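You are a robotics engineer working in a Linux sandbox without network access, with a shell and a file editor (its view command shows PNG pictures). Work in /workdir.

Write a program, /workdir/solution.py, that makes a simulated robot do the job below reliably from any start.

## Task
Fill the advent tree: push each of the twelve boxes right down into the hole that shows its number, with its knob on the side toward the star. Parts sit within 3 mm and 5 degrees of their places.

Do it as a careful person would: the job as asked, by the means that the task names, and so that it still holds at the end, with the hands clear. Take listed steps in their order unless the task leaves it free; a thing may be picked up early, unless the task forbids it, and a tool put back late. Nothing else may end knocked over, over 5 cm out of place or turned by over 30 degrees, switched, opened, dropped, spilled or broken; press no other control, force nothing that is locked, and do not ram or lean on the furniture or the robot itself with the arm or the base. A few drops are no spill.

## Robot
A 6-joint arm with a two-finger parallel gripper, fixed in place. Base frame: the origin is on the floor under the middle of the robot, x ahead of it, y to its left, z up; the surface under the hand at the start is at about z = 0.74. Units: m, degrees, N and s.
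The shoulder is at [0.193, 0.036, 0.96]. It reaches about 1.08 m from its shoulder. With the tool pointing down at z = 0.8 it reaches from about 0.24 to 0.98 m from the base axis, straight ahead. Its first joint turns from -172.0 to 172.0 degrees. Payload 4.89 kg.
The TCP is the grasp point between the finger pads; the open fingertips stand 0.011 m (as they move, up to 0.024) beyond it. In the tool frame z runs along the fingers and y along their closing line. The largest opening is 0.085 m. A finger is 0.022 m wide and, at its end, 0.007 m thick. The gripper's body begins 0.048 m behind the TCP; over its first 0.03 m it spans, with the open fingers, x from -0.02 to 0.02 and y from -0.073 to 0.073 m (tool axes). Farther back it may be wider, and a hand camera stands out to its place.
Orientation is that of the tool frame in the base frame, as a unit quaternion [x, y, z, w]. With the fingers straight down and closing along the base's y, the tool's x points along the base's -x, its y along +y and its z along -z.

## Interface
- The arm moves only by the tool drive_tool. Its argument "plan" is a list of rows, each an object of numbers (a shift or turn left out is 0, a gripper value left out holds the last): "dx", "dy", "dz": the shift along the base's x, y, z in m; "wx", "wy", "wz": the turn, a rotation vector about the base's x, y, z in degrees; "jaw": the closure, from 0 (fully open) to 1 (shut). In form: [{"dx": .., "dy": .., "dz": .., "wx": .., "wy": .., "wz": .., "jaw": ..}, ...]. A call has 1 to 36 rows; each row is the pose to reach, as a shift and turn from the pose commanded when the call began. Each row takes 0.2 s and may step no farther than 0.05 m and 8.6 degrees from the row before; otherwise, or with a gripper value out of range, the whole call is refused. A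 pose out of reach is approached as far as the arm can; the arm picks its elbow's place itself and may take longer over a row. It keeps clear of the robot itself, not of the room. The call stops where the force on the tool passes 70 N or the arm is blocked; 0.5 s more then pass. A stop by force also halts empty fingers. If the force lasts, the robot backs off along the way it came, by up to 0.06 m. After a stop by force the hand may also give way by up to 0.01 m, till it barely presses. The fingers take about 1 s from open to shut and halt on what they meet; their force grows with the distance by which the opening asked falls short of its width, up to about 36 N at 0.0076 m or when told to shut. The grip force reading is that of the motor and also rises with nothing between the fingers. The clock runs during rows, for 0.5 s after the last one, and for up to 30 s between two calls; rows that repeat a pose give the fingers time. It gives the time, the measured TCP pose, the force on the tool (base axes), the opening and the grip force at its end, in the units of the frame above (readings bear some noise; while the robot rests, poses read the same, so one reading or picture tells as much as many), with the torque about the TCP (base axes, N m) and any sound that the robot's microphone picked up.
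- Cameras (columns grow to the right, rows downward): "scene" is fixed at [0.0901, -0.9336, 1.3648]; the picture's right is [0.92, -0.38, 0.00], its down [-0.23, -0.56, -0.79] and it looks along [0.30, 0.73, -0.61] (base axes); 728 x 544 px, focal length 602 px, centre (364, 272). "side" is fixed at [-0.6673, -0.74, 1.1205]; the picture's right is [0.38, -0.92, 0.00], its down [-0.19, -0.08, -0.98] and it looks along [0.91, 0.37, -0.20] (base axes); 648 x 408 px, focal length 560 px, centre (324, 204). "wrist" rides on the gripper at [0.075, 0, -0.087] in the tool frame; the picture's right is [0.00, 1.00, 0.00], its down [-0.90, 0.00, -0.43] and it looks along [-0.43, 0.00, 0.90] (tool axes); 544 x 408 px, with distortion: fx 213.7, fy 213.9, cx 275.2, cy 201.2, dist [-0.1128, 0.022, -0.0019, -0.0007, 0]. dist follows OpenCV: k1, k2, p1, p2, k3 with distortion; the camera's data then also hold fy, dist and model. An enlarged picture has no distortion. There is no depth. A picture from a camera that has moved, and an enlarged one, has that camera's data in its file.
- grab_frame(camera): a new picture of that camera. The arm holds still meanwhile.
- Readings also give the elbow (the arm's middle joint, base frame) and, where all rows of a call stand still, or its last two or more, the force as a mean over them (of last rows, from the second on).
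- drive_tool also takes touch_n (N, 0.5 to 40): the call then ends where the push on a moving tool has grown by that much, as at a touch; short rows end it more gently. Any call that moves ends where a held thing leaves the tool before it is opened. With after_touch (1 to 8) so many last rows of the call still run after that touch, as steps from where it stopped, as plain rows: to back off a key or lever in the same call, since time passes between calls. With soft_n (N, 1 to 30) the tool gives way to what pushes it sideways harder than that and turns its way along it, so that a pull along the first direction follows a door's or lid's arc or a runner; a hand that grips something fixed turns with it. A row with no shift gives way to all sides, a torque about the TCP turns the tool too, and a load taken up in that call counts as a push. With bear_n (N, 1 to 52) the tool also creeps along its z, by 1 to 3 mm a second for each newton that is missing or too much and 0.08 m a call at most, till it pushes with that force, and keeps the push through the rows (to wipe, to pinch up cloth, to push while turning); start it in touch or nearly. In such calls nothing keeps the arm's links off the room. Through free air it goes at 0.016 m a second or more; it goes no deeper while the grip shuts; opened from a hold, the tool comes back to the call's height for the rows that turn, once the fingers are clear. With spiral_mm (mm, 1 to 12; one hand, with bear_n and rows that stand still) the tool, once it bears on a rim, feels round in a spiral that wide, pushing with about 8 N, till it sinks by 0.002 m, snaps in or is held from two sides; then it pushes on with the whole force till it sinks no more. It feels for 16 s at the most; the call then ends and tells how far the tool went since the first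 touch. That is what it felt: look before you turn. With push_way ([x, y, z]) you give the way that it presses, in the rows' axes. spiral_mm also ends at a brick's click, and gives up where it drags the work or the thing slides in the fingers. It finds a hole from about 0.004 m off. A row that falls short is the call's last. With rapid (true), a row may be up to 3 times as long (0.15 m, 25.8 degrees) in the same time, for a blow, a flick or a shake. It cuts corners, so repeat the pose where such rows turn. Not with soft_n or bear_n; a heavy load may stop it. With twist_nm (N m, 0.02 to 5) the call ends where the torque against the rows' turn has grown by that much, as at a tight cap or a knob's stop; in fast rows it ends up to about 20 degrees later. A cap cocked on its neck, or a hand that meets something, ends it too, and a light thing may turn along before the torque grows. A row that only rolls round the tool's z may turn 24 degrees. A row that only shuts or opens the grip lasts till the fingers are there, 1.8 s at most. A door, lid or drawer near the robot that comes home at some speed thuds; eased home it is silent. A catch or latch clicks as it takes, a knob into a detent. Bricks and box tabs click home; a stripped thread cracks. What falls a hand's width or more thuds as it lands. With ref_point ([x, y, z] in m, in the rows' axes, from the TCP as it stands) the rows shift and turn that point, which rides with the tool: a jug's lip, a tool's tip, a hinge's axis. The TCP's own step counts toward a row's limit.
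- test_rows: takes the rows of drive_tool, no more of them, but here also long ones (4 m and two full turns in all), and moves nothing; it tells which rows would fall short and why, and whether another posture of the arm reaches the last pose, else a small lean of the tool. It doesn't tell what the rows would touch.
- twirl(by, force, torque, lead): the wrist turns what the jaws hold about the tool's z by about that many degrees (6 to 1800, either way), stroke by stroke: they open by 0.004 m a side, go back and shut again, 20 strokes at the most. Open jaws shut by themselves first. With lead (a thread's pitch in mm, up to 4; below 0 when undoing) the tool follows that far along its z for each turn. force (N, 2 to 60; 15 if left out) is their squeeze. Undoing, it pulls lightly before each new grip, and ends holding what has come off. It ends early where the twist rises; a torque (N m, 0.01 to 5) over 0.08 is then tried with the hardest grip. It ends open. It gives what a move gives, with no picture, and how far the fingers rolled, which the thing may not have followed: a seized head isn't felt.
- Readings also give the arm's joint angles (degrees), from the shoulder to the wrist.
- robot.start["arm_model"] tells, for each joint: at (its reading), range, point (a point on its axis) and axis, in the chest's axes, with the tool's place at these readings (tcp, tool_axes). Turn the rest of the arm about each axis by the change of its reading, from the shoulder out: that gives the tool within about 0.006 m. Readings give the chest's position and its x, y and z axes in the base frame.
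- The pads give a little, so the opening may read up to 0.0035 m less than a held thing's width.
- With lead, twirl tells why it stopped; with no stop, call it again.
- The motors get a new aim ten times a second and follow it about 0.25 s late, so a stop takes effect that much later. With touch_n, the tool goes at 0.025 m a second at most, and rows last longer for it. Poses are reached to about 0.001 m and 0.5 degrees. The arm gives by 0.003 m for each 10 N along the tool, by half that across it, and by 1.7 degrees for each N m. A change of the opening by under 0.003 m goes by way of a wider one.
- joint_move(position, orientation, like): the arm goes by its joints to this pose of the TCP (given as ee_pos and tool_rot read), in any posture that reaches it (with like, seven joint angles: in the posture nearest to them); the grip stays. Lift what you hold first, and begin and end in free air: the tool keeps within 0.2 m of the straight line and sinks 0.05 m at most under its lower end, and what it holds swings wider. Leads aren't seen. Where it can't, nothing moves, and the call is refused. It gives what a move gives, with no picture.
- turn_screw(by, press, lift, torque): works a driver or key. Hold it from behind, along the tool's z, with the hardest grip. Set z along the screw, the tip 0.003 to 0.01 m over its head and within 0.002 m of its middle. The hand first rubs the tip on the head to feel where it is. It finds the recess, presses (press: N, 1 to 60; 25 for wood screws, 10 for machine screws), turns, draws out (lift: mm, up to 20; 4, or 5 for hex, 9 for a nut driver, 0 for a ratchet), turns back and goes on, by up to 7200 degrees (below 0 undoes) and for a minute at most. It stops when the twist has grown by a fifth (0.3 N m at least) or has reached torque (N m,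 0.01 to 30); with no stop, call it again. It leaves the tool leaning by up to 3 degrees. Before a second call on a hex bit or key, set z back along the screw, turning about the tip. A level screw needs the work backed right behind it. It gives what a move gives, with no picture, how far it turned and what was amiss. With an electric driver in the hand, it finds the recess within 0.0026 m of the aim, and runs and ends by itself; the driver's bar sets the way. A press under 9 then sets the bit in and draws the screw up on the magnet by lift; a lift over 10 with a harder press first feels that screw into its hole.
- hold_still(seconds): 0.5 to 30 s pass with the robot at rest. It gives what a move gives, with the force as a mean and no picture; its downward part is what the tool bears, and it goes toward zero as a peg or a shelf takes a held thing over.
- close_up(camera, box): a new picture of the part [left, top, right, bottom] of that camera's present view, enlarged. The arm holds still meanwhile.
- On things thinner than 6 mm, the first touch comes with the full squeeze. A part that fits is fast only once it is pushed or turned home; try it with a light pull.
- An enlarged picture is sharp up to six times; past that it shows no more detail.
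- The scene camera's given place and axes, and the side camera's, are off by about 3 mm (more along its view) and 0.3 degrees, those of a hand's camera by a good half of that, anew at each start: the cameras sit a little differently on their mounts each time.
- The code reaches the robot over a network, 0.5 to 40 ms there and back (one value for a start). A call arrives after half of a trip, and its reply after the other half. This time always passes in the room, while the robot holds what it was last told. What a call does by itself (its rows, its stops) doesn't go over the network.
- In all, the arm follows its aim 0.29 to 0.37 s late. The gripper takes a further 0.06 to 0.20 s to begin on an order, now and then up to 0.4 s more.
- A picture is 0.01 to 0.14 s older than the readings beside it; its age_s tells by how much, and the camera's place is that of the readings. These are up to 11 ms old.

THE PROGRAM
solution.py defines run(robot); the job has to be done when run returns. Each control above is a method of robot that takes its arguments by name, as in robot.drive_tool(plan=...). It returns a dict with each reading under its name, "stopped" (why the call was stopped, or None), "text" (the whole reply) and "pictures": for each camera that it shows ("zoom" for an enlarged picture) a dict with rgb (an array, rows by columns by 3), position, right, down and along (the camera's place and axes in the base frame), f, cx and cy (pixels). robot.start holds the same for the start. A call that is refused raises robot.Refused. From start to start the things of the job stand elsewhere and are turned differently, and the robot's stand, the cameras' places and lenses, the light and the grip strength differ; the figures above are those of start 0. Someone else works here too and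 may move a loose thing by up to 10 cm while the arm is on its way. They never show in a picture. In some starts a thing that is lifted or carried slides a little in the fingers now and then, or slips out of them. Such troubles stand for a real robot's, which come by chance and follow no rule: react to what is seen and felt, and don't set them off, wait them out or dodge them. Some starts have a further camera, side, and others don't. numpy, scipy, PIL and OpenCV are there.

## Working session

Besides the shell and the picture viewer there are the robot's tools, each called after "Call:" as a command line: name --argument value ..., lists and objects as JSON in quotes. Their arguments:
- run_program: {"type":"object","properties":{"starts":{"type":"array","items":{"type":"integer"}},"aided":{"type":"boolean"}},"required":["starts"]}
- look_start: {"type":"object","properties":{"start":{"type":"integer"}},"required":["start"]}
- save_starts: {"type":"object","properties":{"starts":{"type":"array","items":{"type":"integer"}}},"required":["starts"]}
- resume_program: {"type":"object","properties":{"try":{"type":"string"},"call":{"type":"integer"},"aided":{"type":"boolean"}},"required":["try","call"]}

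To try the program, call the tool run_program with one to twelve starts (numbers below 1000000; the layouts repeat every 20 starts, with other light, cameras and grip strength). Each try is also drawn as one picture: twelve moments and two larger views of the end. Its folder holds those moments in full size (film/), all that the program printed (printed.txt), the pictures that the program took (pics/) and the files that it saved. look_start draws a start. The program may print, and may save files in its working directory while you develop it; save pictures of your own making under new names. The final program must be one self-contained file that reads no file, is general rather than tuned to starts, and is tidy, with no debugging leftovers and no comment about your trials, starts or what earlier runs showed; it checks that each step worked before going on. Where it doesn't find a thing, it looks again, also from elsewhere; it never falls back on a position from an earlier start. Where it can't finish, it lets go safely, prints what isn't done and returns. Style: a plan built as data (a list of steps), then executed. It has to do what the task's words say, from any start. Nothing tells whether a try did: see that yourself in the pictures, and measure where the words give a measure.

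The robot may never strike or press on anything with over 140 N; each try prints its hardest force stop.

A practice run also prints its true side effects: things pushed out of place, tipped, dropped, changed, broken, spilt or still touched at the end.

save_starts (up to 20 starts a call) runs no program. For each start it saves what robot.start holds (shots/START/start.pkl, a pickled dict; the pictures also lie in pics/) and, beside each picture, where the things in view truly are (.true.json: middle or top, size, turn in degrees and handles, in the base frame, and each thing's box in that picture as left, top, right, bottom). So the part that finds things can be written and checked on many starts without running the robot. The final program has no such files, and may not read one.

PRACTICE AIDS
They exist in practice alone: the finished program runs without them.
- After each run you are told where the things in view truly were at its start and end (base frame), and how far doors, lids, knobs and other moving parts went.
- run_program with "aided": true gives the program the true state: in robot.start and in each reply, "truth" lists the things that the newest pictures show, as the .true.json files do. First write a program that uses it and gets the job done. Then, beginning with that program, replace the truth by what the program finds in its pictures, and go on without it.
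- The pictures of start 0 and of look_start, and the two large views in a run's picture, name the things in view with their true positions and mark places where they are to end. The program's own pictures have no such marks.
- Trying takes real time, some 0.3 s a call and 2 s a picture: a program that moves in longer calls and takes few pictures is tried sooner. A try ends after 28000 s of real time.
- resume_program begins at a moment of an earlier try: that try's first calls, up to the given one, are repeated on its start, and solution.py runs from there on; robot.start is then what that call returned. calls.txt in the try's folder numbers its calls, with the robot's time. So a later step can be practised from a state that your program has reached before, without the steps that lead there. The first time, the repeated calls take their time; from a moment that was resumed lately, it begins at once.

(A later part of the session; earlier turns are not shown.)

```bash
cd /workdir/dev; cat p1_model.py p2_vision.py
```

```text
"""Fill the advent tree: push each numbered box into the hole that shows its number.

Poses are 4 x 4 matrices in the base frame, lengths are metres. The tree's frame lies on the rim,
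in the middle of the middle hole, with y toward the star. A box's frame lies in the middle of its
lid, with y toward the knob. So a box sits right when its axes are those of the tree.
"""
from collections import namedtuple
from functools import cache
from itertools import combinations_with_replacement as pairs, product

import cv2
import numpy as np
from numpy.linalg import inv, norm
from scipy.ndimage import binary_fill_holes, gaussian_filter, gaussian_filter1d
from scipy.optimize import least_squares, linear_sum_assignment
from scipy.spatial.transform import Rotation

MM = 0.001
NUMBERS = range(1, 13)

# The tree: the widths of the boxes that its rows take, from the star down.
ROWS = ((56,), (44, 44), (34, 56, 34), (56, 34, 34, 56), (44, 44))
WALL, PLAY, HOLE_DEPTH, TREE_HEIGHT = 4 * MM, 1 * MM, 26 * MM, 32 * MM
STAR_SIZE = 36 * MM
BOX_LENGTH, BOX_HEIGHT = 38 * MM, 28 * MM
KNOB_Y, KNOB_RADIUS, KNOB_HEIGHT = 9.5 * MM, 6 * MM, 14 * MM
TABLE_Z = 0.74

# The hand and the arm.
FINGERTIP, FULL_OPENING, KNOB_OPENING = 24 * MM, 85 * MM, 27 * MM
WRIST_BEHIND_TCP, WRIST_RANGE, GREATEST_TILT = 0.242, 165.0, 35.0
VIEW_RADII = (0.38, 0.84)   # how near to its base, and how far from it, the hand goes to look
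ROAMING_RADIUS = 0.42       # how far from the tree it goes to look

GLYPH_SHEET = """
@@GLYPHS@@
"""


class Trouble(Exception):
    """A step did not work; the message says what was seen or felt."""


class Hopeless(Trouble):
    """Trouble that another try at once would not mend."""


# ---------------------------------------------------------------- poses

def frame(position=(0, 0, 0), turn=(0, 0, 0)):
    """The pose with this position and this rotation vector (degrees)."""
    pose = np.eye(4)
    pose[:3, :3] = Rotation.from_rotvec(turn, degrees=True).as_matrix()
    pose[:3, 3] = position
    return pose


def turn_of(pose):
    return Rotation.from_matrix(pose[:3, :3]).as_rotvec(degrees=True)


def carry(pose, points):
    return np.asarray(points) @ pose[:3, :3].T + pose[:3, 3]


def raised(pose, height):
    return frame((0, 0, height)) @ pose


def at_height(pose, z):
    return raised(pose, z - pose[2, 3])


def heading(pose):
    """How far the pose's y axis is turned about the vertical, in degrees."""
    return np.degrees(np.arctan2(-pose[0, 1], pose[1, 1]))


def lean(pose):
    """The angle between the pose's z axis and straight up, in degrees."""
    return np.degrees(np.arccos(np.clip(pose[2, 2], -1, 1)))


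def tilt(tool):
    """The angle between the fingers and straight down, in degrees."""
    return 180 - lean(tool)


def levelled(pose):
    return frame(pose[:3, 3], (0, 0, heading(pose)))


def wrap(angle):
    return (angle + 180) % 360 - 180


def apart(first, second):
    """The distance and the angle between two poses."""
    between = inv(first) @ second
    return norm(between[:3, 3]), norm(turn_of(between))


# The tool pointing down, its fingers closing along x and its camera on the side of -y.
HAND_DOWN = frame(turn=(0, 0, 90)) @ frame(turn=(0, 180, 0))
# The tool's pose in the frame of a box that it holds by the knob.
KNOB_GRIP = frame((0, KNOB_Y, FINGERTIP + 1.5 * MM)) @ HAND_DOWN


# ---------------------------------------------------------------- shapes

Hole = namedtuple("Hole", "x y width")
Block = namedtuple("Block", "pose low high")
Outline = namedtuple("Outline", "points normals")
Grip = namedtuple("Grip", "pose span merit")
Fit = namedtuple("Fit", "pose support")
Box = namedtuple("Box", "number pose width light_ink colour score")


def lay_out_holes():
    holes = []
    for row, widths in enumerate(ROWS):
        pitches = np.array(widths) * MM + PLAY + WALL
        middles = np.cumsum(pitches) - pitches / 2 - pitches.sum() / 2
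        y = (len(ROWS) // 2 - row) * (BOX_LENGTH + PLAY + WALL)
        holes += [Hole(x, y, width * MM) for x, width in zip(middles, widths)]
    return holes


HOLES = lay_out_holes()


def over_hole(points, hole, margin=0.0):
    return ((abs(points[..., 0] - hole.x) < (hole.width + PLAY) / 2 + margin)
            & (abs(points[..., 1] - hole.y) < (BOX_LENGTH + PLAY) / 2 + margin))


def over_holes(points, margin=0.0):
    return np.any([over_hole(points, hole, margin) for hole in HOLES], axis=0)


def rectangle(x, y, width, length, spacing):
    """Points along a rectangle's sides, clear of its corners, with their outward normals."""
    points, normals = [], []
    half = np.array([width, length, 0]) / 2
    for axis, side in product((0, 1), (-1, 1)):
        normal, along = side * np.eye(3)[axis], np.eye(3)[1 - axis]
        reach = half[1 - axis] - 2 * MM
        for place in np.linspace(-reach, reach, int(2 * reach / spacing) + 1):
            points.append((x, y, 0) + normal * half + along * place)
            normals.append(normal)
    return Outline(np.array(points), np.array(normals))


def rim_outline():
    """The edges of the tree's rim, with normals that point off the rim."""
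    points, normals = [], []
    for hole in HOLES:
        width, length = hole.width + PLAY, BOX_LENGTH + PLAY
        inner = rectangle(hole.x, hole.y, width, length, 3 * MM)
        outer = rectangle(hole.x, hole.y, width + 2 * WALL, length + 2 * WALL, 3 * MM)
        free = ~over_holes(outer.points + outer.normals * 2 * MM, WALL + MM)
        points += [inner.points, outer.points[free]]
        normals += [-inner.normals, outer.normals[free]]
    return Outline(np.vstack(points), np.vstack(normals))


RIM = rim_outline()
RIM_MIDDLE = Outline(RIM.points - RIM.normals * WALL / 2, RIM.normals)


def border_size(width):
    """The width and length of the line that is printed round a lid."""
    return np.array([width, BOX_LENGTH]) * 0.903 - 0.4 * MM


def knob_block(lid):
    reach = KNOB_RADIUS + 0.5 * MM
    return Block(lid, (-reach, KNOB_Y - reach, 0), (reach, KNOB_Y + reach, KNOB_HEIGHT + 0.5 * MM))


def box_blocks(lid, width, margin=0.0):
    x, y = width / 2 + margin, BOX_LENGTH / 2 + margin
    return [Block(lid, (-x, -y, -BOX_HEIGHT - margin), (x, y, 0)), knob_block(lid)]


def tree_blocks(tree):
    """The tree taken as solid, with its star and the mat that it stands on."""
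    blocks = [Block(tree, (-2, -2, -1), (2, 2, -TREE_HEIGHT))]
    for row in {hole.y for hole in HOLES}:
        x = max(hole.x + (hole.width + PLAY) / 2 for hole in HOLES if hole.y == row) + WALL
        y = (BOX_LENGTH + PLAY) / 2 + WALL
        blocks.append(Block(tree, (-x, row - y, -1), (x, row + y, 0)))
    top = max(block.high[1] for block in blocks[1:])
    return blocks + [Block(tree, (-STAR_SIZE / 2, top, -1), (STAR_SIZE / 2, top + STAR_SIZE, 0))]


def fingertip(gap):
    """How far the fingertips stand beyond the TCP at this opening."""
    return FINGERTIP - 13 * MM * (max(gap, 0) / FULL_OPENING) ** 2.3


def finger_blocks(tool, gap):
    """Blocks that enclose the pads, their backings and the links, at this opening."""
    tip, face = fingertip(gap), gap / 2
    blocks = [Block(tool, (-0.021, -0.04, -0.08), (0.021, 0.04, -0.047))]
    for side in (tool, tool @ frame(turn=(0, 0, 180))):
        blocks += [Block(side, (-0.012, face - MM, tip - 0.04), (0.012, face + 0.008, tip + MM)),
                   Block(side, (-0.009, face, tip - 0.04), (0.009, face + 0.016, tip - 0.004)),
                   Block(side, (-0.021, face - MM, -0.06), (0.021, face + 0.034, tip - 0.038)),
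                   Block(side, (-0.021, 0, -0.09), (0.021, 0.075, tip - 0.06))]
    return blocks


@cache
def hand_points(gap):
    """Points all over the hand in the tool's frame, with the camera and the plug opposite it."""
    mounts = [Block(np.eye(4), (-0.068, -0.025, -0.11), (0.105, 0.025, -0.086))]
    return points_in(finger_blocks(np.eye(4), gap) + mounts)


def points_in(blocks, spacing=11 * MM):
    lattices = []
    for block in blocks:
        lines = [np.linspace(low, high, int((high - low) / spacing) + 2) for low, high in zip(block.low, block.high)]
        lattices.append(carry(block.pose, list(product(*lines))))
    return np.vstack(lattices)


def clearance(points, blocks):
    """The least distance from the points to the blocks; below 0 if a point lies inside one."""
    least = np.inf
    for block in blocks:
        local = carry(inv(block.pose), points)
        beyond = np.maximum(block.low - local, local - block.high)
        least = min(least, (norm(np.maximum(beyond, 0), axis=1) + np.minimum(beyond.max(axis=1), 0)).min())
    return least


def side_grips(width):
    """Ways to pinch a box's body or knob from any side, each with how well it holds."""
    middle, knob = (0, 0, -BOX_HEIGHT / 2), (0, KNOB_Y, KNOB_HEIGHT - 3 * MM)
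    pinches = [(middle, (0, 0, turn), BOX_LENGTH if turn % 180 else width, (0, 0, depth), 20 + depth)
               for turn in range(0, 360, 90) for depth in (7, 1, -5)]
    pinches += [(middle, (0, turn, 0), BOX_HEIGHT, (shift, 0, depth), depth - abs(shift))
                for turn in (90, -90) for shift in (-10, 0, 10) for depth in (1, -5, -11)]
    pinches += [(knob, (0, 0, turn), 2 * KNOB_RADIUS, (shift, 0, depth), 0)
                for turn in range(0, 360, 15) for shift in (-7, -3, 0, 3, 7) for depth in (4, 8)]
    for (point, turn, span, offset, merit), roll in product(pinches, range(-180, 180, 10)):
        tips = frame(point, turn) @ HAND_DOWN @ frame(turn=(0, roll, 0)) @ frame(np.array(offset) * MM)
        yield Grip(tips @ frame((0, 0, -fingertip(span))), span, merit)


def hidden(points, eye, blocks):
    """Which points lie behind one of the blocks, as seen from the eye."""
    behind = np.zeros(points.shape[:-1], bool)
    for block in blocks:
        start = carry(inv(block.pose), eye)
        ray = carry(inv(block.pose), points) - start + 1e-12
        cuts = np.array([(block.low - start) / ray, (block.high - start) / ray])
        enter, leave = cuts.min(axis=0).max(axis=-1), cuts.max(axis=0).min(axis=-1)
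        behind |= (enter < leave) & (enter < 1) & (leave > 0)
    return behind


def grid(width, length, step):
    """Points of the plane z = 0 round the origin, in the order of a picture's pixels."""
    x = np.arange(-round(width / 2 / step), round(width / 2 / step) + 1) * step
    y = np.arange(round(length / 2 / step), -round(length / 2 / step) - 1, -1) * step
    return np.stack(np.broadcast_arrays(x, y[:, None], 0.0), axis=-1)


def read_glyphs():
    glyphs = []
    for band in GLYPH_SHEET.strip().split("\n\n"):
        for rows in zip(*(line.split() for line in band.splitlines())):
            glyphs.append(np.float32([[".+#".index(mark) / 2 for mark in row] for row in rows]))
    return glyphs


GLYPHS = read_glyphs()


def numeral(number, points, height):
    """How much ink lies at these points when the number is printed round the origin."""
    sheet = np.hstack([GLYPHS[int(digit)] for digit in str(number)])
    rows, columns = sheet.shape
    u = points[..., 0] / height * rows * 1.03 + (columns - 1) / 2
    v = -points[..., 1] / height * rows + (rows - 1) / 2
    return cv2.remap(sheet, np.float32(u), np.float32(v), cv2.INTER_LINEAR)


# ---------------------------------------------------------------- seeing

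SURE_SCORE = 0.88


class Picture:
    """A picture, its camera's pose and the blocks that stand in its view."""

    def __init__(self, data, mount=np.eye(4), blocks=()):
        axes = np.column_stack([data["right"], data["down"], data["along"]])
        self.given = frame(data["position"], Rotation.from_matrix(axes).as_rotvec(degrees=True))
        self.pose = self.given @ mount
        self.eye = self.pose[:3, 3]
        self.rgb = np.float32(data["rgb"])
        self.focal = np.array([data["f"], data.get("fy", data["f"])])
        self.centre = np.array([data["cx"], data["cy"]])
        self.distortion = data.get("dist", (0, 0))[:2]
        self.blocks = list(blocks)

    def pixels(self, local):
        """Where points that are given in the camera's frame fall in the picture."""
        slope = local[..., :2] / np.maximum(local[..., 2:], 1e-6)
        square = np.minimum((slope ** 2).sum(axis=-1, keepdims=True), 4)
        slope *= 1 + self.distortion[0] * square + self.distortion[1] * square ** 2
        return np.float32(np.clip(slope * self.focal + self.centre, -9, 9999))

    def colours(self, points):
        """The colours at an array (rows by columns) of points; NaN outside the picture."""
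        pixels = self.pixels(carry(inv(self.pose), points))
        return cv2.remap(self.rgb, pixels, None, cv2.INTER_LINEAR, borderValue=(np.nan,) * 3)

    def pixel_size(self, point):
        """The length that one pixel spans at this point."""
        return max(carry(inv(self.pose), point)[2], 0.05) / self.focal[0]

    def hides(self, points, blocks=()):
        return hidden(points, self.eye, self.blocks + list(blocks))


def copper(colours):
    return colours[..., 0] - colours[..., 2] / 2


def rim_edge(profiles, step, pixel):
    """How strongly each profile steps off a copper rim; 1 is a plain edge."""
    sigma = max(0.2 * MM, 0.8 * pixel) / step
    slope = gaussian_filter1d(profiles, sigma, axis=1, order=1, mode="nearest") * sigma
    return norm(slope, axis=2) * np.where(copper(slope) < 0, 1, 0.3) / 5


def rim_band(profiles, step, pixel):
    """How much more like copper each profile is than its surroundings; 1 is a faint rim."""
    narrow, wide = (gaussian_filter1d(np.nan_to_num(copper(profiles)), max(sigma, pixel) / step, mode="nearest")
                    for sigma in (WALL / 4, WALL))
    return np.maximum(narrow - wide, 0) / 20


def ink_line(light_ink):
    """A measure of how strongly each profile crosses a thin line of ink; 1 is a plain line."""
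    def measure(profiles, step, pixel):
        sigma = max(0.25 * MM, 0.7 * pixel) / step
        level = profiles[..., :2].mean(axis=2) * (1 if light_ink else -1)
        smooth = gaussian_filter1d(level, sigma, axis=1, mode="nearest")
        bend = -gaussian_filter1d(smooth, sigma / 2, axis=1, order=2, mode="nearest", truncate=8)
        side = round(3 * sigma)
        wide = np.pad(smooth, ((0, 0), (side, side)), mode="edge")
        ridge = smooth - np.maximum(wide[:, :-2 * side], wide[:, 2 * side:])
        return np.maximum(bend * sigma ** 2, 0) * np.clip(ridge / 6, 0, 1) / 4
    return measure


def scan(picture, pose, outline, measure, reach):
    """Offsets across the outline, and the measure there for each of its points."""
    pixel = picture.pixel_size(carry(pose, outline.points.mean(axis=0)))
    step = max(pixel / 3, reach / 40)
    inner = int(np.ceil(reach / step))
    spare = int(np.ceil(max(MM, 3 * pixel) / step))
    offsets = np.arange(-inner - spare, inner + spare + 1) * step
    across = outline.points[:, None] + outline.normals[:, None] * offsets[:, None]
    along = np.cross(outline.normals, (0, 0, 1))[:, None] * 0.45 * MM
    profiles = np.mean([picture.colours(carry(pose, across + k * along)) for k in (-1, 0, 1)], axis=0)
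    strength = np.nan_to_num(measure(profiles, step, pixel))
    return offsets[spare:-spare], strength[:, spare:-spare]


def visible(picture, pose, outline, blocks, outward=MM):
    """The part of the outline that is in the picture and not behind anything."""
    points = carry(pose, outline.points[:, None] + outline.normals[:, None] * [[-MM], [outward]])
    keep = (np.isfinite(picture.colours(points)[..., 0]) & ~picture.hides(points, blocks)).all(axis=1)
    return Outline(outline.points[keep], outline.normals[keep])


def slide_onto(picture, pose, outline, measure, reach):
    """The pose, shifted and turned in its plane to where most of the outline finds an edge."""
    offsets, strength = scan(picture, pose, outline, measure, 1.6 * reach)
    step = offsets[1] - offsets[0]
    strength = gaussian_filter1d(strength, 0.4 * MM / step, axis=1)
    strength /= strength.max(axis=1, keepdims=True) + 0.5
    middle = outline.points.mean(axis=0)
    lever = np.cross(outline.points - middle, outline.normals)[:, 2]
    turns = np.linspace(-0.6, 0.6, 21) * reach / max(abs(lever).max(), 0.02)
    shifts = offsets[abs(offsets) <= reach]
    votes = []
    for axis in (0, 1):
        rows = np.flatnonzero(outline.normals[:, axis])
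        moved = turns[:, None, None] * lever[rows] + shifts[:, None] * outline.normals[rows, axis]
        columns = np.clip(np.rint((moved - offsets[0]) / step).astype(int), 0, len(offsets) - 1)
        votes.append(strength[rows, columns].sum(axis=2))
    best = np.argmax(votes[0].max(axis=1) + votes[1].max(axis=1))
    shift = [shifts[vote[best].argmax()] for vote in votes] + [0]
    return pose @ frame(middle + shift, (0, 0, np.degrees(turns[best]))) @ frame(-middle)


def snap(picture, pose, outline, measure, reaches, leeway):
    """Fit the outline's pose to the picture.

    The leeway says how far the pose may be off, in its three shifts and its three turns.
    """
    start, firmness = pose, 0.2 * MM / np.r_[leeway[:3], np.radians(leeway[3:])]
    rows = np.arange(len(outline.points))
    for reach in reaches:
        offsets, strength = scan(picture, pose, outline, measure, reach)
        peak = strength[:, 1:-1].argmax(axis=1) + 1
        before, top, after = (strength[rows, peak + k] for k in (-1, 0, 1))
        found = (top > 1) & (top >= before) & (top >= after)
        fine = (before - after) / np.minimum(before - 2 * top + after, -1e-9) / 2
        miss = np.where(found, offsets[peak] + fine * (offsets[1] - offsets[0]), 0)
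        ray = outline.points - carry(inv(pose), picture.eye)
        across = outline.normals.copy()
        across[:, 2] = -(ray * outline.normals).sum(axis=1) / ray[:, 2]
        slopes = np.hstack([across, np.cross(outline.points, across)])
        gone = inv(start) @ pose
        gone = np.r_[gone[:3, 3], np.radians(turn_of(gone))]
        change = np.zeros(6)
        for scale in np.array([1, 0.5, 0.25, 0.15, 0.15]) * reach:
            weights = found / (1 + ((miss - slopes @ change) / scale) ** 2)
            change = np.linalg.solve(slopes.T * weights @ slopes + np.diag(firmness ** 2),
                                     slopes.T * weights @ miss - firmness ** 2 * gone)
        pose = pose @ frame(change[:3], np.degrees(change[3:]))
    close = found & (abs(miss - slopes @ change) < max(0.25 * MM, 0.7 * picture.pixel_size(pose[:3, 3])))
    return Fit(pose, min(close[outline.normals[:, axis] != 0].sum()
                         / max(np.count_nonzero(outline.normals[:, axis]), 8) for axis in (0, 1)))


def fit_tree(picture, guess, blocks=(), level=True):
    """Fit the rim near a guess; if level, the guess's height and tilt are known to be right."""
    bands = visible(picture, guess, RIM_MIDDLE, blocks)
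    if len(bands.points) < 30:
        return Fit(guess, 0.0)
    pose = slide_onto(picture, guess, bands, rim_band, 7 * MM)
    leeway = (0.1, 0.1, 0.3 * MM, 0.05, 0.05, 30) if level else (0.1, 0.1, 0.1, 10, 10, 30)
    reaches = (2, 1.5, 0.8, 0.6) if level else (2.5, 2, 1.5, 1, 0.8, 0.6)
    edges = visible(picture, pose, RIM, blocks, outward=0)
    return snap(picture, pose, edges, rim_edge, np.array(reaches) * MM, leeway)


def spot_tree(picture, middle, size):
    """The pose and score of the best match of the rim's pattern in a level square round a point."""
    step = 2 * MM
    fine = copper(picture.colours(grid(size, size, step / 2) + middle))
    seen = np.isfinite(fine)
    fine = np.float32(np.log(np.maximum(np.where(seen, fine, 60), 0) + 30))
    ridges = cv2.GaussianBlur(fine, (0, 0), 1.5) - cv2.GaussianBlur(fine, (0, 0), 5)
    ridges /= np.sqrt(cv2.GaussianBlur(ridges ** 2, (0, 0), 12) + 0.03 ** 2)
    ridges = np.ascontiguousarray((ridges * seen)[::2, ::2])
    points = grid(0.28, 0.28, step / 2)
    rim = np.float32(over_holes(points, WALL) & ~over_holes(points))
    pattern = (cv2.GaussianBlur(rim, (0, 0), 1.8) - cv2.GaussianBlur(rim, (0, 0), 5))[::2, ::2]
    pattern = pattern / abs(pattern).sum()
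    half = len(pattern) // 2
    best = Fit(None, -1.0)
    for angle in np.arange(0, 360, 2.5):
        turned = cv2.warpAffine(pattern, cv2.getRotationMatrix2D((half, half), angle, 1), pattern.shape)
        _, score, _, (u, v) = cv2.minMaxLoc(cv2.filter2D(ridges, -1, turned, borderType=cv2.BORDER_CONSTANT))
        if score > best.support:
            shift = np.array([u - len(ridges) // 2, len(ridges) // 2 - v, 0]) * step
            best = Fit(frame(middle + shift, (0, 0, angle)), score)
    return best


def likeness(picture, pose, light_ink, heights, is_seen):
    """How much the print round a pose's origin looks like each number, from -1 to 1."""
    points = grid(28 * MM, 19 * MM, 0.4 * MM)
    colours = picture.colours(carry(pose, points))
    seen = np.isfinite(colours[..., 0]) & is_seen(carry(pose, points))
    if seen[abs(points[..., 0]) < 6 * MM].mean() < 0.6:
        return np.zeros(len(NUMBERS))
    level = np.log(np.nan_to_num(colours[..., :2]).mean(axis=2) + 10) * (1 if light_ink else -1)
    mask, kernel = np.float32(seen), np.ones((13, 13))
    level = cv2.GaussianBlur(level * mask, (0, 0), 0.8) / (cv2.GaussianBlur(mask, (0, 0), 0.8) + 1e-6)
    lowest = cv2.erode(np.where(seen, level, np.float32(9)), kernel)
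    ink = (level - cv2.dilate(np.where(seen, lowest, np.float32(-9)), kernel))[seen]
    return np.array([np.corrcoef(ink, numeral(number, points, heights[number > 9])[seen])[0, 1]
                     for number in NUMBERS])


def read_floor(picture, tree, hole):
    """How much the print on a hole's floor looks like each number."""
    eye = carry(inv(tree), picture.eye)

    def is_seen(points):
        local = carry(inv(tree), points)
        at_rim = local + (eye - local) * HOLE_DEPTH / (eye[2] + HOLE_DEPTH)
        return over_hole(local, hole, -MM) & over_hole(at_rim, hole, -MM) & ~picture.hides(points)

    place = tree @ frame((hole.x, hole.y + 10 * MM, -HOLE_DEPTH))
    return likeness(picture, place, False, (14.8 * MM, 14.8 * MM), is_seen)


def fit_border(picture, guess, width, light_ink, slide=0.0, narrow=False):
    """Fit the line that is printed round a lid, near a guess; a narrow search leaves out lines beside it."""
    measure, border = ink_line(light_ink), rectangle(0, 0, *border_size(width), 1.2 * MM)
    pose = guess
    for reaches in ((1, 0.7) if narrow else (2.5, 1.5, 0.8), (0.5, 0.5)):
        outline = visible(picture, pose, border, [knob_block(pose)])
        if len(outline.points) < 30 or carry(inv(pose), picture.eye)[2] < 0.03:
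            return Fit(guess, 0.0)
        if slide and pose is guess:
            pose = slide_onto(picture, pose, outline, measure, slide)
        pose, support = snap(picture, pose, outline, measure, np.array(reaches) * MM,
                             (0.03, 0.03, 0.03, 30, 30, 30))
    return Fit(pose, support)


def fit_box(picture, guess, width, light_ink, slide=0.0, narrow=False, least=0.8):
    """Fit a lid's border line near a guess and read its number; None if either fails."""
    lid, support = fit_border(picture, guess, width, light_ink, slide, narrow)
    if support < 0.7:
        return None
    scores = likeness(picture, lid @ frame((0, -6.9 * MM, 0)), light_ink, (16 * MM, 13.5 * MM),
                      lambda points: ~picture.hides(points, [knob_block(lid)]))
    if not (scores.max() > least and scores.max() - np.sort(scores)[-2] > 0.03):
        return None
    face = carry(lid, grid(width - 2 * MM, BOX_LENGTH - 2 * MM, MM))
    colour = np.nanmedian(picture.colours(face)[~picture.hides(face, [knob_block(lid)])], axis=0)
    sheen = min(0.3 * colour.min(), 17) * np.array([1.25, 1, 0.85])
    return Box(NUMBERS[scores.argmax()], lid, width, light_ink, colour - sheen, scores.max() * support)


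def refit_box(picture, box, guesses, slide):
    """A known box as it shows best near these guesses of its pose; None if it is not there."""
    best = None
    for guess, (reach, narrow) in product(guesses, ((0, True), (slide, True), (slide, False))):
        seen = fit_box(picture, guess, box.width, box.light_ink, reach, narrow, least=0.6)
        if seen and seen.number == box.number and (best is None or seen.score > best.score):
            best = seen._replace(colour=box.colour)
            if best.score > SURE_SCORE:
                break
    return best


def parallelogram(hull):
    """The corners of the smallest parallelogram round these points, clockwise in the picture."""
    angles = np.radians(np.arange(180))
    normals = np.column_stack([np.cos(angles), np.sin(angles)])
    low, high = (hull @ normals.T).min(axis=0), (hull @ normals.T).max(axis=0)
    sine = np.sin(angles - angles[:, None])
    area = np.where(sine > 0.6, np.outer(high - low, high - low) / np.maximum(sine, 0.6), np.inf)
    i, j = np.unravel_index(area.argmin(), area.shape)
    sides = np.array([[low[i], high[i], high[i], low[i]], [low[j], low[j], high[j], high[j]]])
    return np.linalg.solve(normals[[i, j]], sides).T


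def ink_loops(picture, pixel):
    """The corners of everything that may be a lid's border line, and whether its ink is light."""
    levels = np.log(cv2.GaussianBlur(picture.rgb[..., :2], (0, 0), max(0.5, 0.12 * MM / pixel)) + 12)
    kernel = cv2.getStructuringElement(cv2.MORPH_ELLIPSE, (2 * max(2, round(0.8 * MM / pixel)) + 1,) * 2)
    for light_ink, operation in ((True, cv2.MORPH_TOPHAT), (False, cv2.MORPH_BLACKHAT)):
        lines = cv2.morphologyEx(levels, operation, kernel).max(axis=2)
        for contrast in (0.2, 0.32, 0.5, 0.75 if light_ink else 0.11):
            marks = cv2.morphologyEx(np.uint8(lines > contrast), cv2.MORPH_CLOSE, np.ones((3, 3)))
            for contour in cv2.findContours(marks, cv2.RETR_LIST, cv2.CHAIN_APPROX_SIMPLE)[0]:
                hull = cv2.convexHull(contour)
                area = cv2.contourArea(hull)
                if (18 * MM) ** 2 < area * pixel ** 2 < (62 * MM) ** 2:
                    corners = parallelogram(hull[:, 0])
                    if area > 0.8 * cv2.contourArea(np.float32(corners)):
                        yield corners, light_ink


def lid_guesses(picture, corners):
    """The poses and widths of lids whose border would show these corners."""
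    slopes = (corners - picture.centre) / picture.focal
    for width, first in product(sorted({hole.width for hole in HOLES}), (0, 1)):
        model = np.array([[-1, 1, 0], [1, 1, 0], [1, -1, 0], [-1, -1, 0]]) * np.r_[border_size(width) / 2, 0]
        _, turns, shifts, _ = cv2.solvePnPGeneric(model, np.roll(slopes, first, axis=0), np.eye(3), None,
                                                  flags=cv2.SOLVEPNP_IPPE)
        for turn, shift in zip(turns, shifts):
            if np.isfinite([turn, shift]).all():
                yield picture.pose @ frame(shift.ravel(), np.degrees(turn.ravel())), width


def find_boxes(picture, lid_z):
    """The boxes whose lids show in an enlarged picture, at about this height."""
    size = np.array(picture.rgb.shape[1::-1])
    axis = picture.pose[:3, :3] @ np.r_[(size / 2 - picture.centre) / picture.focal, 1]
    pixel = picture.pixel_size(picture.eye + axis * (lid_z - picture.eye[2]) / axis[2])
    boxes, settled = [], []
    for corners, light_ink in ink_loops(picture, pixel):
        if any(norm(corners.mean(axis=0) - middle) * pixel < 10 * MM for middle in settled):
            continue
        borders = [(fit_border(picture, pose, width, light_ink), width)
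                   for pose, width in lid_guesses(picture, corners) if -0.045 < pose[2, 3] - lid_z < 0.065]
        fits = [fit_box(picture, border.pose @ frame(turn=(0, 0, turn)), width, light_ink)
                for border, width in borders if border.support > 0.5 for turn in (0, 180)]
        fits = [box for box in fits if box and -0.03 < box.pose[2, 3] - lid_z < 0.06]
        if fits:
            boxes.append(max(fits, key=lambda box: box.score))
            settled.append(corners.mean(axis=0))
    return boxes
```

```bash
cd /workdir/dev; cat p2b_shape.py p3_arm.py
```

```text
# ---------------------------------------------------------------- seeing a box that has fallen over

QUARTER_TURNS = Rotation.create_group("O")


def hues(colours):
    """Colours as shade, warmth and greenness, in which a change of light is a mere shift."""
    red, green, blue = np.moveaxis(np.log(colours + 8), -1, 0)
    return np.stack([(red + green + blue) / 3, red - blue, green - (red + blue) / 2], axis=-1)


def tints(colours, colour):
    """How colours differ from that of a box's lid; those of its faces, lit or in shade, keep within 1."""
    spread = (0.75, 0.2, 0.1) + abs(hues(colour)) * (0, 0.2, 0.25)
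    return (hues(colours) - hues(colour) - (-0.35, 0.05, 0)) / spread


def kinship(tint):
    """From 0 to 1: how well a tint suits a face of the box, lit or in shade."""
    return np.exp(-tint[..., 0] ** 6 / 2 - (tint[..., 1:] ** 2).sum(axis=-1) / 2)


def lit_kinship(colours, colour):
    """The same for a face that is lit from above, as the lid was."""
    return kinship(tints(colours, colour) - tints(colour, colour))


def colour_spots(picture, place, colour, blocks):
    """The middles of plain, box-sized patches of this colour round a place, apart from the blocks."""
    fine = carry(place, grid(0.28, 0.22, 2 * MM / 3))
    shade = np.log(np.nan_to_num(picture.colours(fine)).mean(axis=2) + 20)
    grain = abs(cv2.GaussianBlur(shade, (0, 0), 0.7) - cv2.GaussianBlur(shade, (0, 0), 2.5))
    plainness = 1 / (1 + (cv2.blur(np.minimum(grain, 0.04), (11, 11)) / 0.016) ** 4)
    points, reach = fine[::3, ::3], 22
    level = lit_kinship(picture.colours(points), colour) * plainness[::3, ::3]
    seen = np.isfinite(level)
    level = cv2.blur(np.float32(np.where(seen, level * ~picture.hides(2 * points - picture.eye, blocks), 0)), (9, 9))
    beside = np.pad(np.where(seen, level, 1), reach, constant_values=1)
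    ring = [np.roll(beside, (round(reach * np.cos(angle)), round(reach * np.sin(angle))), (0, 1))
            for angle in np.radians(range(0, 360, 30))]
    contrast = cv2.blur(np.float32(level - np.sort(ring, axis=0)[-5, reach:-reach, reach:-reach]), (5, 5))
    peaks = (contrast > 0.33) & (contrast == cv2.dilate(contrast, np.ones((31, 31))))
    return points[peaks][np.argsort(-contrast[peaks])]


def frequency(bins, sample):
    """For each pixel, how frequent its colour is among the pixels of the sample."""
    counts = np.bincount(bins[sample], minlength=64 ** 3).reshape((64,) * 3) / max(sample.sum(), 1)
    return gaussian_filter(counts, 1).ravel()[bins] * 4000


def silhouette(picture, box, middle, body, blocks):
    """A map at a third of the picture's size, from -1 to 1, of where it shows a box.

    The colours round about count against it; those within a guess of the body's pose, if any, for it.
    """
    small = cv2.resize(picture.rgb, None, fx=1 / 3, fy=1 / 3, interpolation=cv2.INTER_AREA)
    pixels = np.dstack(np.indices(small.shape[:2])[::-1]) * 3 + 1
    rays = np.dstack([(pixels - picture.centre) / picture.focal, np.ones(small.shape[:2])])
    rays = rays / norm(rays, axis=2, keepdims=True) @ picture.pose[:3, :3].T
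    tint, free = tints(small, box.colour), ~picture.hides(picture.eye + rays, blocks)
    bins = np.ravel_multi_index(np.moveaxis(np.int32(tint * 8 + 32), -1, 0), (64,) * 3, mode="clip")
    own, off_middle = kinship(tint), norm(np.cross(middle - picture.eye, rays), axis=2)
    around = off_middle > 0.05
    if body is not None:
        half = half_size(box)
        inside, near = (hidden(picture.eye + rays, picture.eye, [Block(body, -half - margin, half + margin)])
                        for margin in (-2 * MM, 4 * MM))
        own, around = own / 2 + frequency(bins, inside & free) * (own > 0.03) / 2, ~near & (off_middle < 0.06)
    level = 2 * own / (own + 0.15 + frequency(bins, around & free)) - 1
    level = np.float32(np.where(free, level, np.minimum(level, 0)))
    size = 2 * round(0.8 * MM / (3 * picture.pixel_size(middle))) + 1
    level = cv2.morphologyEx(level, cv2.MORPH_CLOSE, np.ones((size, size)))
    level[binary_fill_holes(level > 0.3) & (level < 0.3)] = 0.6
    return np.pad(level, 1, constant_values=-0.2)


def half_size(box):
    return np.array([box.width, BOX_LENGTH, BOX_HEIGHT]) / 2


class Silhouettes:
    """Where a box shows in several pictures of the place where it lies."""

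    def __init__(self, pictures, box, middle, body, blocks):
        self.pictures, self.half = pictures, half_size(box)
        self.maps = [silhouette(picture, box, middle, body, blocks) for picture in pictures]

    def levels(self, points):
        """What each map says at these points."""
        for picture, level in zip(self.pictures, self.maps):
            pixels = (picture.pixels(carry(inv(picture.pose), points)) + 2) / 3
            yield cv2.remap(level, pixels, None, cv2.INTER_LINEAR, borderMode=cv2.BORDER_REPLICATE)

    def cover(self, middles, turns, grown=0.0):
        """For each placing of the body: the area of box that it covers less all else, and its whole area."""
        half, steps = self.half + grown, np.linspace(-0.88, 0.88, 6)
        faces = np.vstack([np.roll(list(product([side], steps, steps)), axis, axis=1)
                           for side in (1, -1) for axis in range(3)]) * half
        covered = whole = 0
        for picture, level in zip(self.pictures, self.levels(middles[:, None] + faces @ turns.transpose(0, 2, 1))):
            eye = np.einsum("nij,ni->nj", turns, picture.eye - middles)
            facing = np.maximum(np.hstack([eye - half, -eye - half]), 0) / norm(eye, axis=1, keepdims=True)
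            areas = facing * np.tile(half.prod() / half, 2)
            covered += (areas * level.reshape(len(turns), 6, -1).mean(axis=2)).sum(axis=1)
            whole += areas.sum(axis=1)
        return covered, whole


def best_placing(views, middle, turns):
    """The best pose of the middle of the body, bred from these turns round a point."""
    random = np.random.default_rng(0)
    middles = np.tile(middle, (len(turns), 1))
    keep = np.argsort(-views.cover(middles, turns)[0])[:30]
    for spread in np.geomspace(1, 0.05, 20):
        count, brood = len(keep), 500 // len(keep)
        jumps = random.normal(size=(count * brood, 6)) * spread * (np.arange(count * brood) % brood > 0)[:, None]
        parents = np.repeat(keep, brood)
        middles = middles[parents] + jumps[:, :3] * 2.5 * MM
        turns = Rotation.from_rotvec(jumps[:, 3:] * 12, degrees=True).as_matrix() @ turns[parents]
        covered = views.cover(middles, turns)[0]
        keep = covered.reshape(count, brood).argmax(axis=1) + np.arange(count) * brood
        keep = keep[np.argsort(-covered[keep])][:max(3, round(count * 0.85))]
    return frame(middles[keep[0]], Rotation.from_matrix(turns[keep[0]]).as_rotvec(degrees=True))


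def fit_body(pictures, box, near, blocks):
    """The pose of the middle of a box's body, which leaves open where its lid is, and how it stands out."""
    first = views = Silhouettes(pictures, box, near, None, blocks)
    space = np.stack([grid(0.08, 0.08, 2 * MM) + near + (0, 0, z * MM) for z in range(-30, 51, 2)])
    solid = gaussian_filter(sum(views.levels(space.reshape(len(space), -1, 3))).reshape(space.shape[:3]), 4)
    any_turns = Rotation.random(1000, 0).as_matrix()
    body = best_placing(views, space.reshape(-1, 3)[solid.argmax()], any_turns)
    for turns in (any_turns, QUARTER_TURNS.as_matrix()):
        views = Silhouettes(pictures, box, body[:3, 3], body, blocks)
        body = best_placing(views, body[:3, 3], body[:3, :3] @ turns)
    (inside, area), (wider, wider_area) = (first.cover(body[None, :3, 3], body[None, :3, :3], grown)
                                           for grown in (0, 5 * MM))
    return Fit(body, (inside / area - (wider - inside) / (wider_area - area))[0] / 2)


def lid_signs(pictures, box, lid, blocks):
    """How much print a face shows, and how unlike the box's colour the place of its knob is."""
    face = carry(lid, grid(box.width - 9 * MM, BOX_LENGTH - 9 * MM, 0.5 * MM))
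    knob = carry(lid, grid(6 * MM, 6 * MM, MM) + (0, KNOB_Y, 0) + np.linspace(0, 8 * MM, 7)[:, None, None] * (0, 0, 1))
    prints, knobs = [], []
    for picture in pictures:
        eye, colours = carry(inv(lid), picture.eye), picture.colours(face)
        seen = ~picture.hides(face, blocks)
        if eye[2] > 0.2 * norm(eye) and seen.mean() > 0.3 and np.isfinite(colours).all():
            level = np.log(colours.mean(axis=2) + 20)
            prints.append(abs(level - cv2.GaussianBlur(level, (0, 0), 4))[seen].mean())
            knobs.append(1 - kinship(tints(picture.colours(knob), box.colour)).mean())
    return min(prints, default=0.05), np.nan_to_num(np.mean(knobs or [0]))


def fit_fallen(pictures, box, near, alike, blocks):
    """A box in any posture near a point, from its shape in views from all round; None if it is not there.

    It lies among blocks that may hide it, some of which are alike in colour.
    Its score is 0 if its number cannot be read, so that its lid's place is a guess.
    """
    body, contrast = fit_body(pictures, box, near, alike)
    if contrast < 0.38:
        return None
    lids = [body @ frame(turn=turn.as_rotvec(degrees=True)) @ frame((0, 0, BOX_HEIGHT / 2)) for turn in QUARTER_TURNS
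            if abs(abs(turn.apply(half_size(box))) - half_size(box)).max() < 3.5 * MM]
    read = [seen for picture, lid in product(pictures, lids)
            if (seen := refit_box(picture, box, [lid], 3 * MM)) and np.less(apart(lid, seen.pose), (6 * MM, 12)).all()]
    if read:
        return max(read, key=lambda seen: seen.score)
    prints, knobs = np.array([lid_signs(pictures, box, lid, blocks) for lid in lids]).T
    return box._replace(pose=lids[np.argmax(np.where(prints > 0.7 * prints.max(), knobs, -1))], score=0.0)


# ---------------------------------------------------------------- moving

class Arm:
    """The arm, its gripper and its camera."""

    def __init__(self, robot):
        self.robot, self.reading = robot, robot.start
        self.lens = Picture(robot.start["pictures"]["wrist"])
        self.camera = inv(self.pose) @ self.lens.given
        self.mount = np.eye(4)
        self.squeezing = False
        self.axis = np.array(robot.start["arm_model"]["point"][0][:2])
        x, y = self.wrist(self.pose)
        first_joint = np.radians(robot.start["joint angles"][0])
        self.side_offset = y * np.cos(first_joint) - x * np.sin(first_joint)

    @property
    def pose(self):
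        return frame(self.reading["ee_pos"], Rotation.from_quat(self.reading["tool_rot"]).as_rotvec(degrees=True))

    @property
    def gap(self):
        return self.reading["finger_gap"]

    def wrist(self, pose):
        """Where the wrist is at this pose, as seen from above and from the first joint's axis."""
        return carry(pose, (0, 0, -WRIST_BEHIND_TCP))[:2] - self.axis

    def roll(self, pose):
        """How far the tool is turned about its own axis from the arm's plane, in degrees."""
        x, y = self.wrist(pose)
        first_joint = np.arctan2(y, x) - np.arcsin(self.side_offset / max(np.hypot(x, y), 0.2))
        across = pose[:3, :3].T @ (-np.sin(first_joint), np.cos(first_joint), 0)
        return np.degrees(np.arctan2(across[0], across[1]))

    def last_joint(self, pose):
        """The last joint's angle at this pose, between -180 and 180 degrees."""
        return wrap(self.reading["joint angles"][-1] + self.roll(pose) - self.roll(self.pose))

    def spin_to(self, pose):
        """How far the last joint has to turn to get to this pose."""
        return self.last_joint(pose) - self.reading["joint angles"][-1]

    def within_wrist_range(self, pose):
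        """The pose, turned about the tool's axis as far as the last joint's stops ask for."""
        angle = self.last_joint(pose)
        return pose @ frame(turn=(0, 0, np.clip(angle, -WRIST_RANGE, WRIST_RANGE) - angle))

    def rows_to(self, target, pace):
        """Rows along a straight line to the target, round the way that the last joint allows."""
        start, spin = self.pose, self.spin_to(target)
        shift = target[:3, 3] - start[:3, 3]
        swing = turn_of(target @ inv(start @ frame(turn=(0, 0, spin))))
        count = max(1, int(np.ceil(max(norm(shift) / pace, (abs(spin) + norm(swing)) / 8))))
        rows = []
        for share in np.arange(1, count + 1) / count:
            turn = turn_of(frame(turn=swing * share) @ start @ frame(turn=(0, 0, spin * share)) @ inv(start))
            rows.append(dict(zip(("dx", "dy", "dz", "wx", "wy", "wz"), map(float, np.r_[shift * share, turn]))))
        return rows

    def reaches(self, pose):
        """Whether the last joint can turn as this pose needs, and the other joints can bring the tool there."""
        if abs(self.last_joint(pose)) > WRIST_RANGE + 1:
            return False
        rows = self.rows_to(pose @ frame(turn=(0, 0, -self.spin_to(pose))), pace=0.1)
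        return "would fall short" not in self.robot.test_rows(plan=rows)["text"]

    def move(self, target, pace=0.04, opening=None, **guard):
        """Go straight to a pose; gives the reason if the move was stopped."""
        for _ in range(8):
            rows = self.rows_to(target, pace)
            arrives = len(rows) <= 20
            rows = rows + rows[-1:] if arrives else rows[:20]
            if opening is not None:
                rows[0] = dict(rows[0], jaw=self.jaw(opening))
            self.reading = self.robot.drive_tool(plan=rows, **guard)
            if arrives or self.reading["stopped"]:
                return self.reading["stopped"]
        return "the arm does not get nearer"

    def jaw(self, opening):
        self.squeezing = opening == 0
        return float(np.clip(1 - opening / FULL_OPENING, 0, 1))

    def set_opening(self, opening):
        self.reading = self.robot.drive_tool(plan=[{"jaw": self.jaw(opening)}])

    def look(self, points, blocks=()):
        """An enlarged picture that takes in these points."""
        pixels = self.lens.pixels(carry(inv(self.pose @ self.camera @ self.mount), points)).reshape(-1, 2)
        size = np.array(self.lens.rgb.shape[1::-1])
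        low = np.clip(np.floor(pixels.min(axis=0)), 0, size - 40)
        high = np.clip(np.ceil(pixels.max(axis=0)), low + 40, size)
        reply = self.robot.close_up(camera="wrist", box=[int(edge) for edge in (*low, *high)])
        return Picture(reply["pictures"]["zoom"], self.mount, finger_blocks(self.pose, self.gap) + list(blocks))

    def glance(self, camera):
        """A whole picture of one of the cameras."""
        return Picture(self.robot.grab_frame(camera=camera)["pictures"][camera])


def patch(pose, width, length):
    """Points that span a rectangle round a pose's origin."""
    return carry(pose, np.array(list(product((-0.5, 0, 0.5), (-0.5, 0, 0.5), (0,)))) * (width, length, 0))


def spiral(rings):
    """Cells of a square lattice, ring by ring round its middle."""
    cells = product(range(-rings, rings + 1), repeat=2)
    return sorted(cells, key=lambda cell: (max(map(abs, cell)), np.arctan2(cell[1], cell[0])))
```

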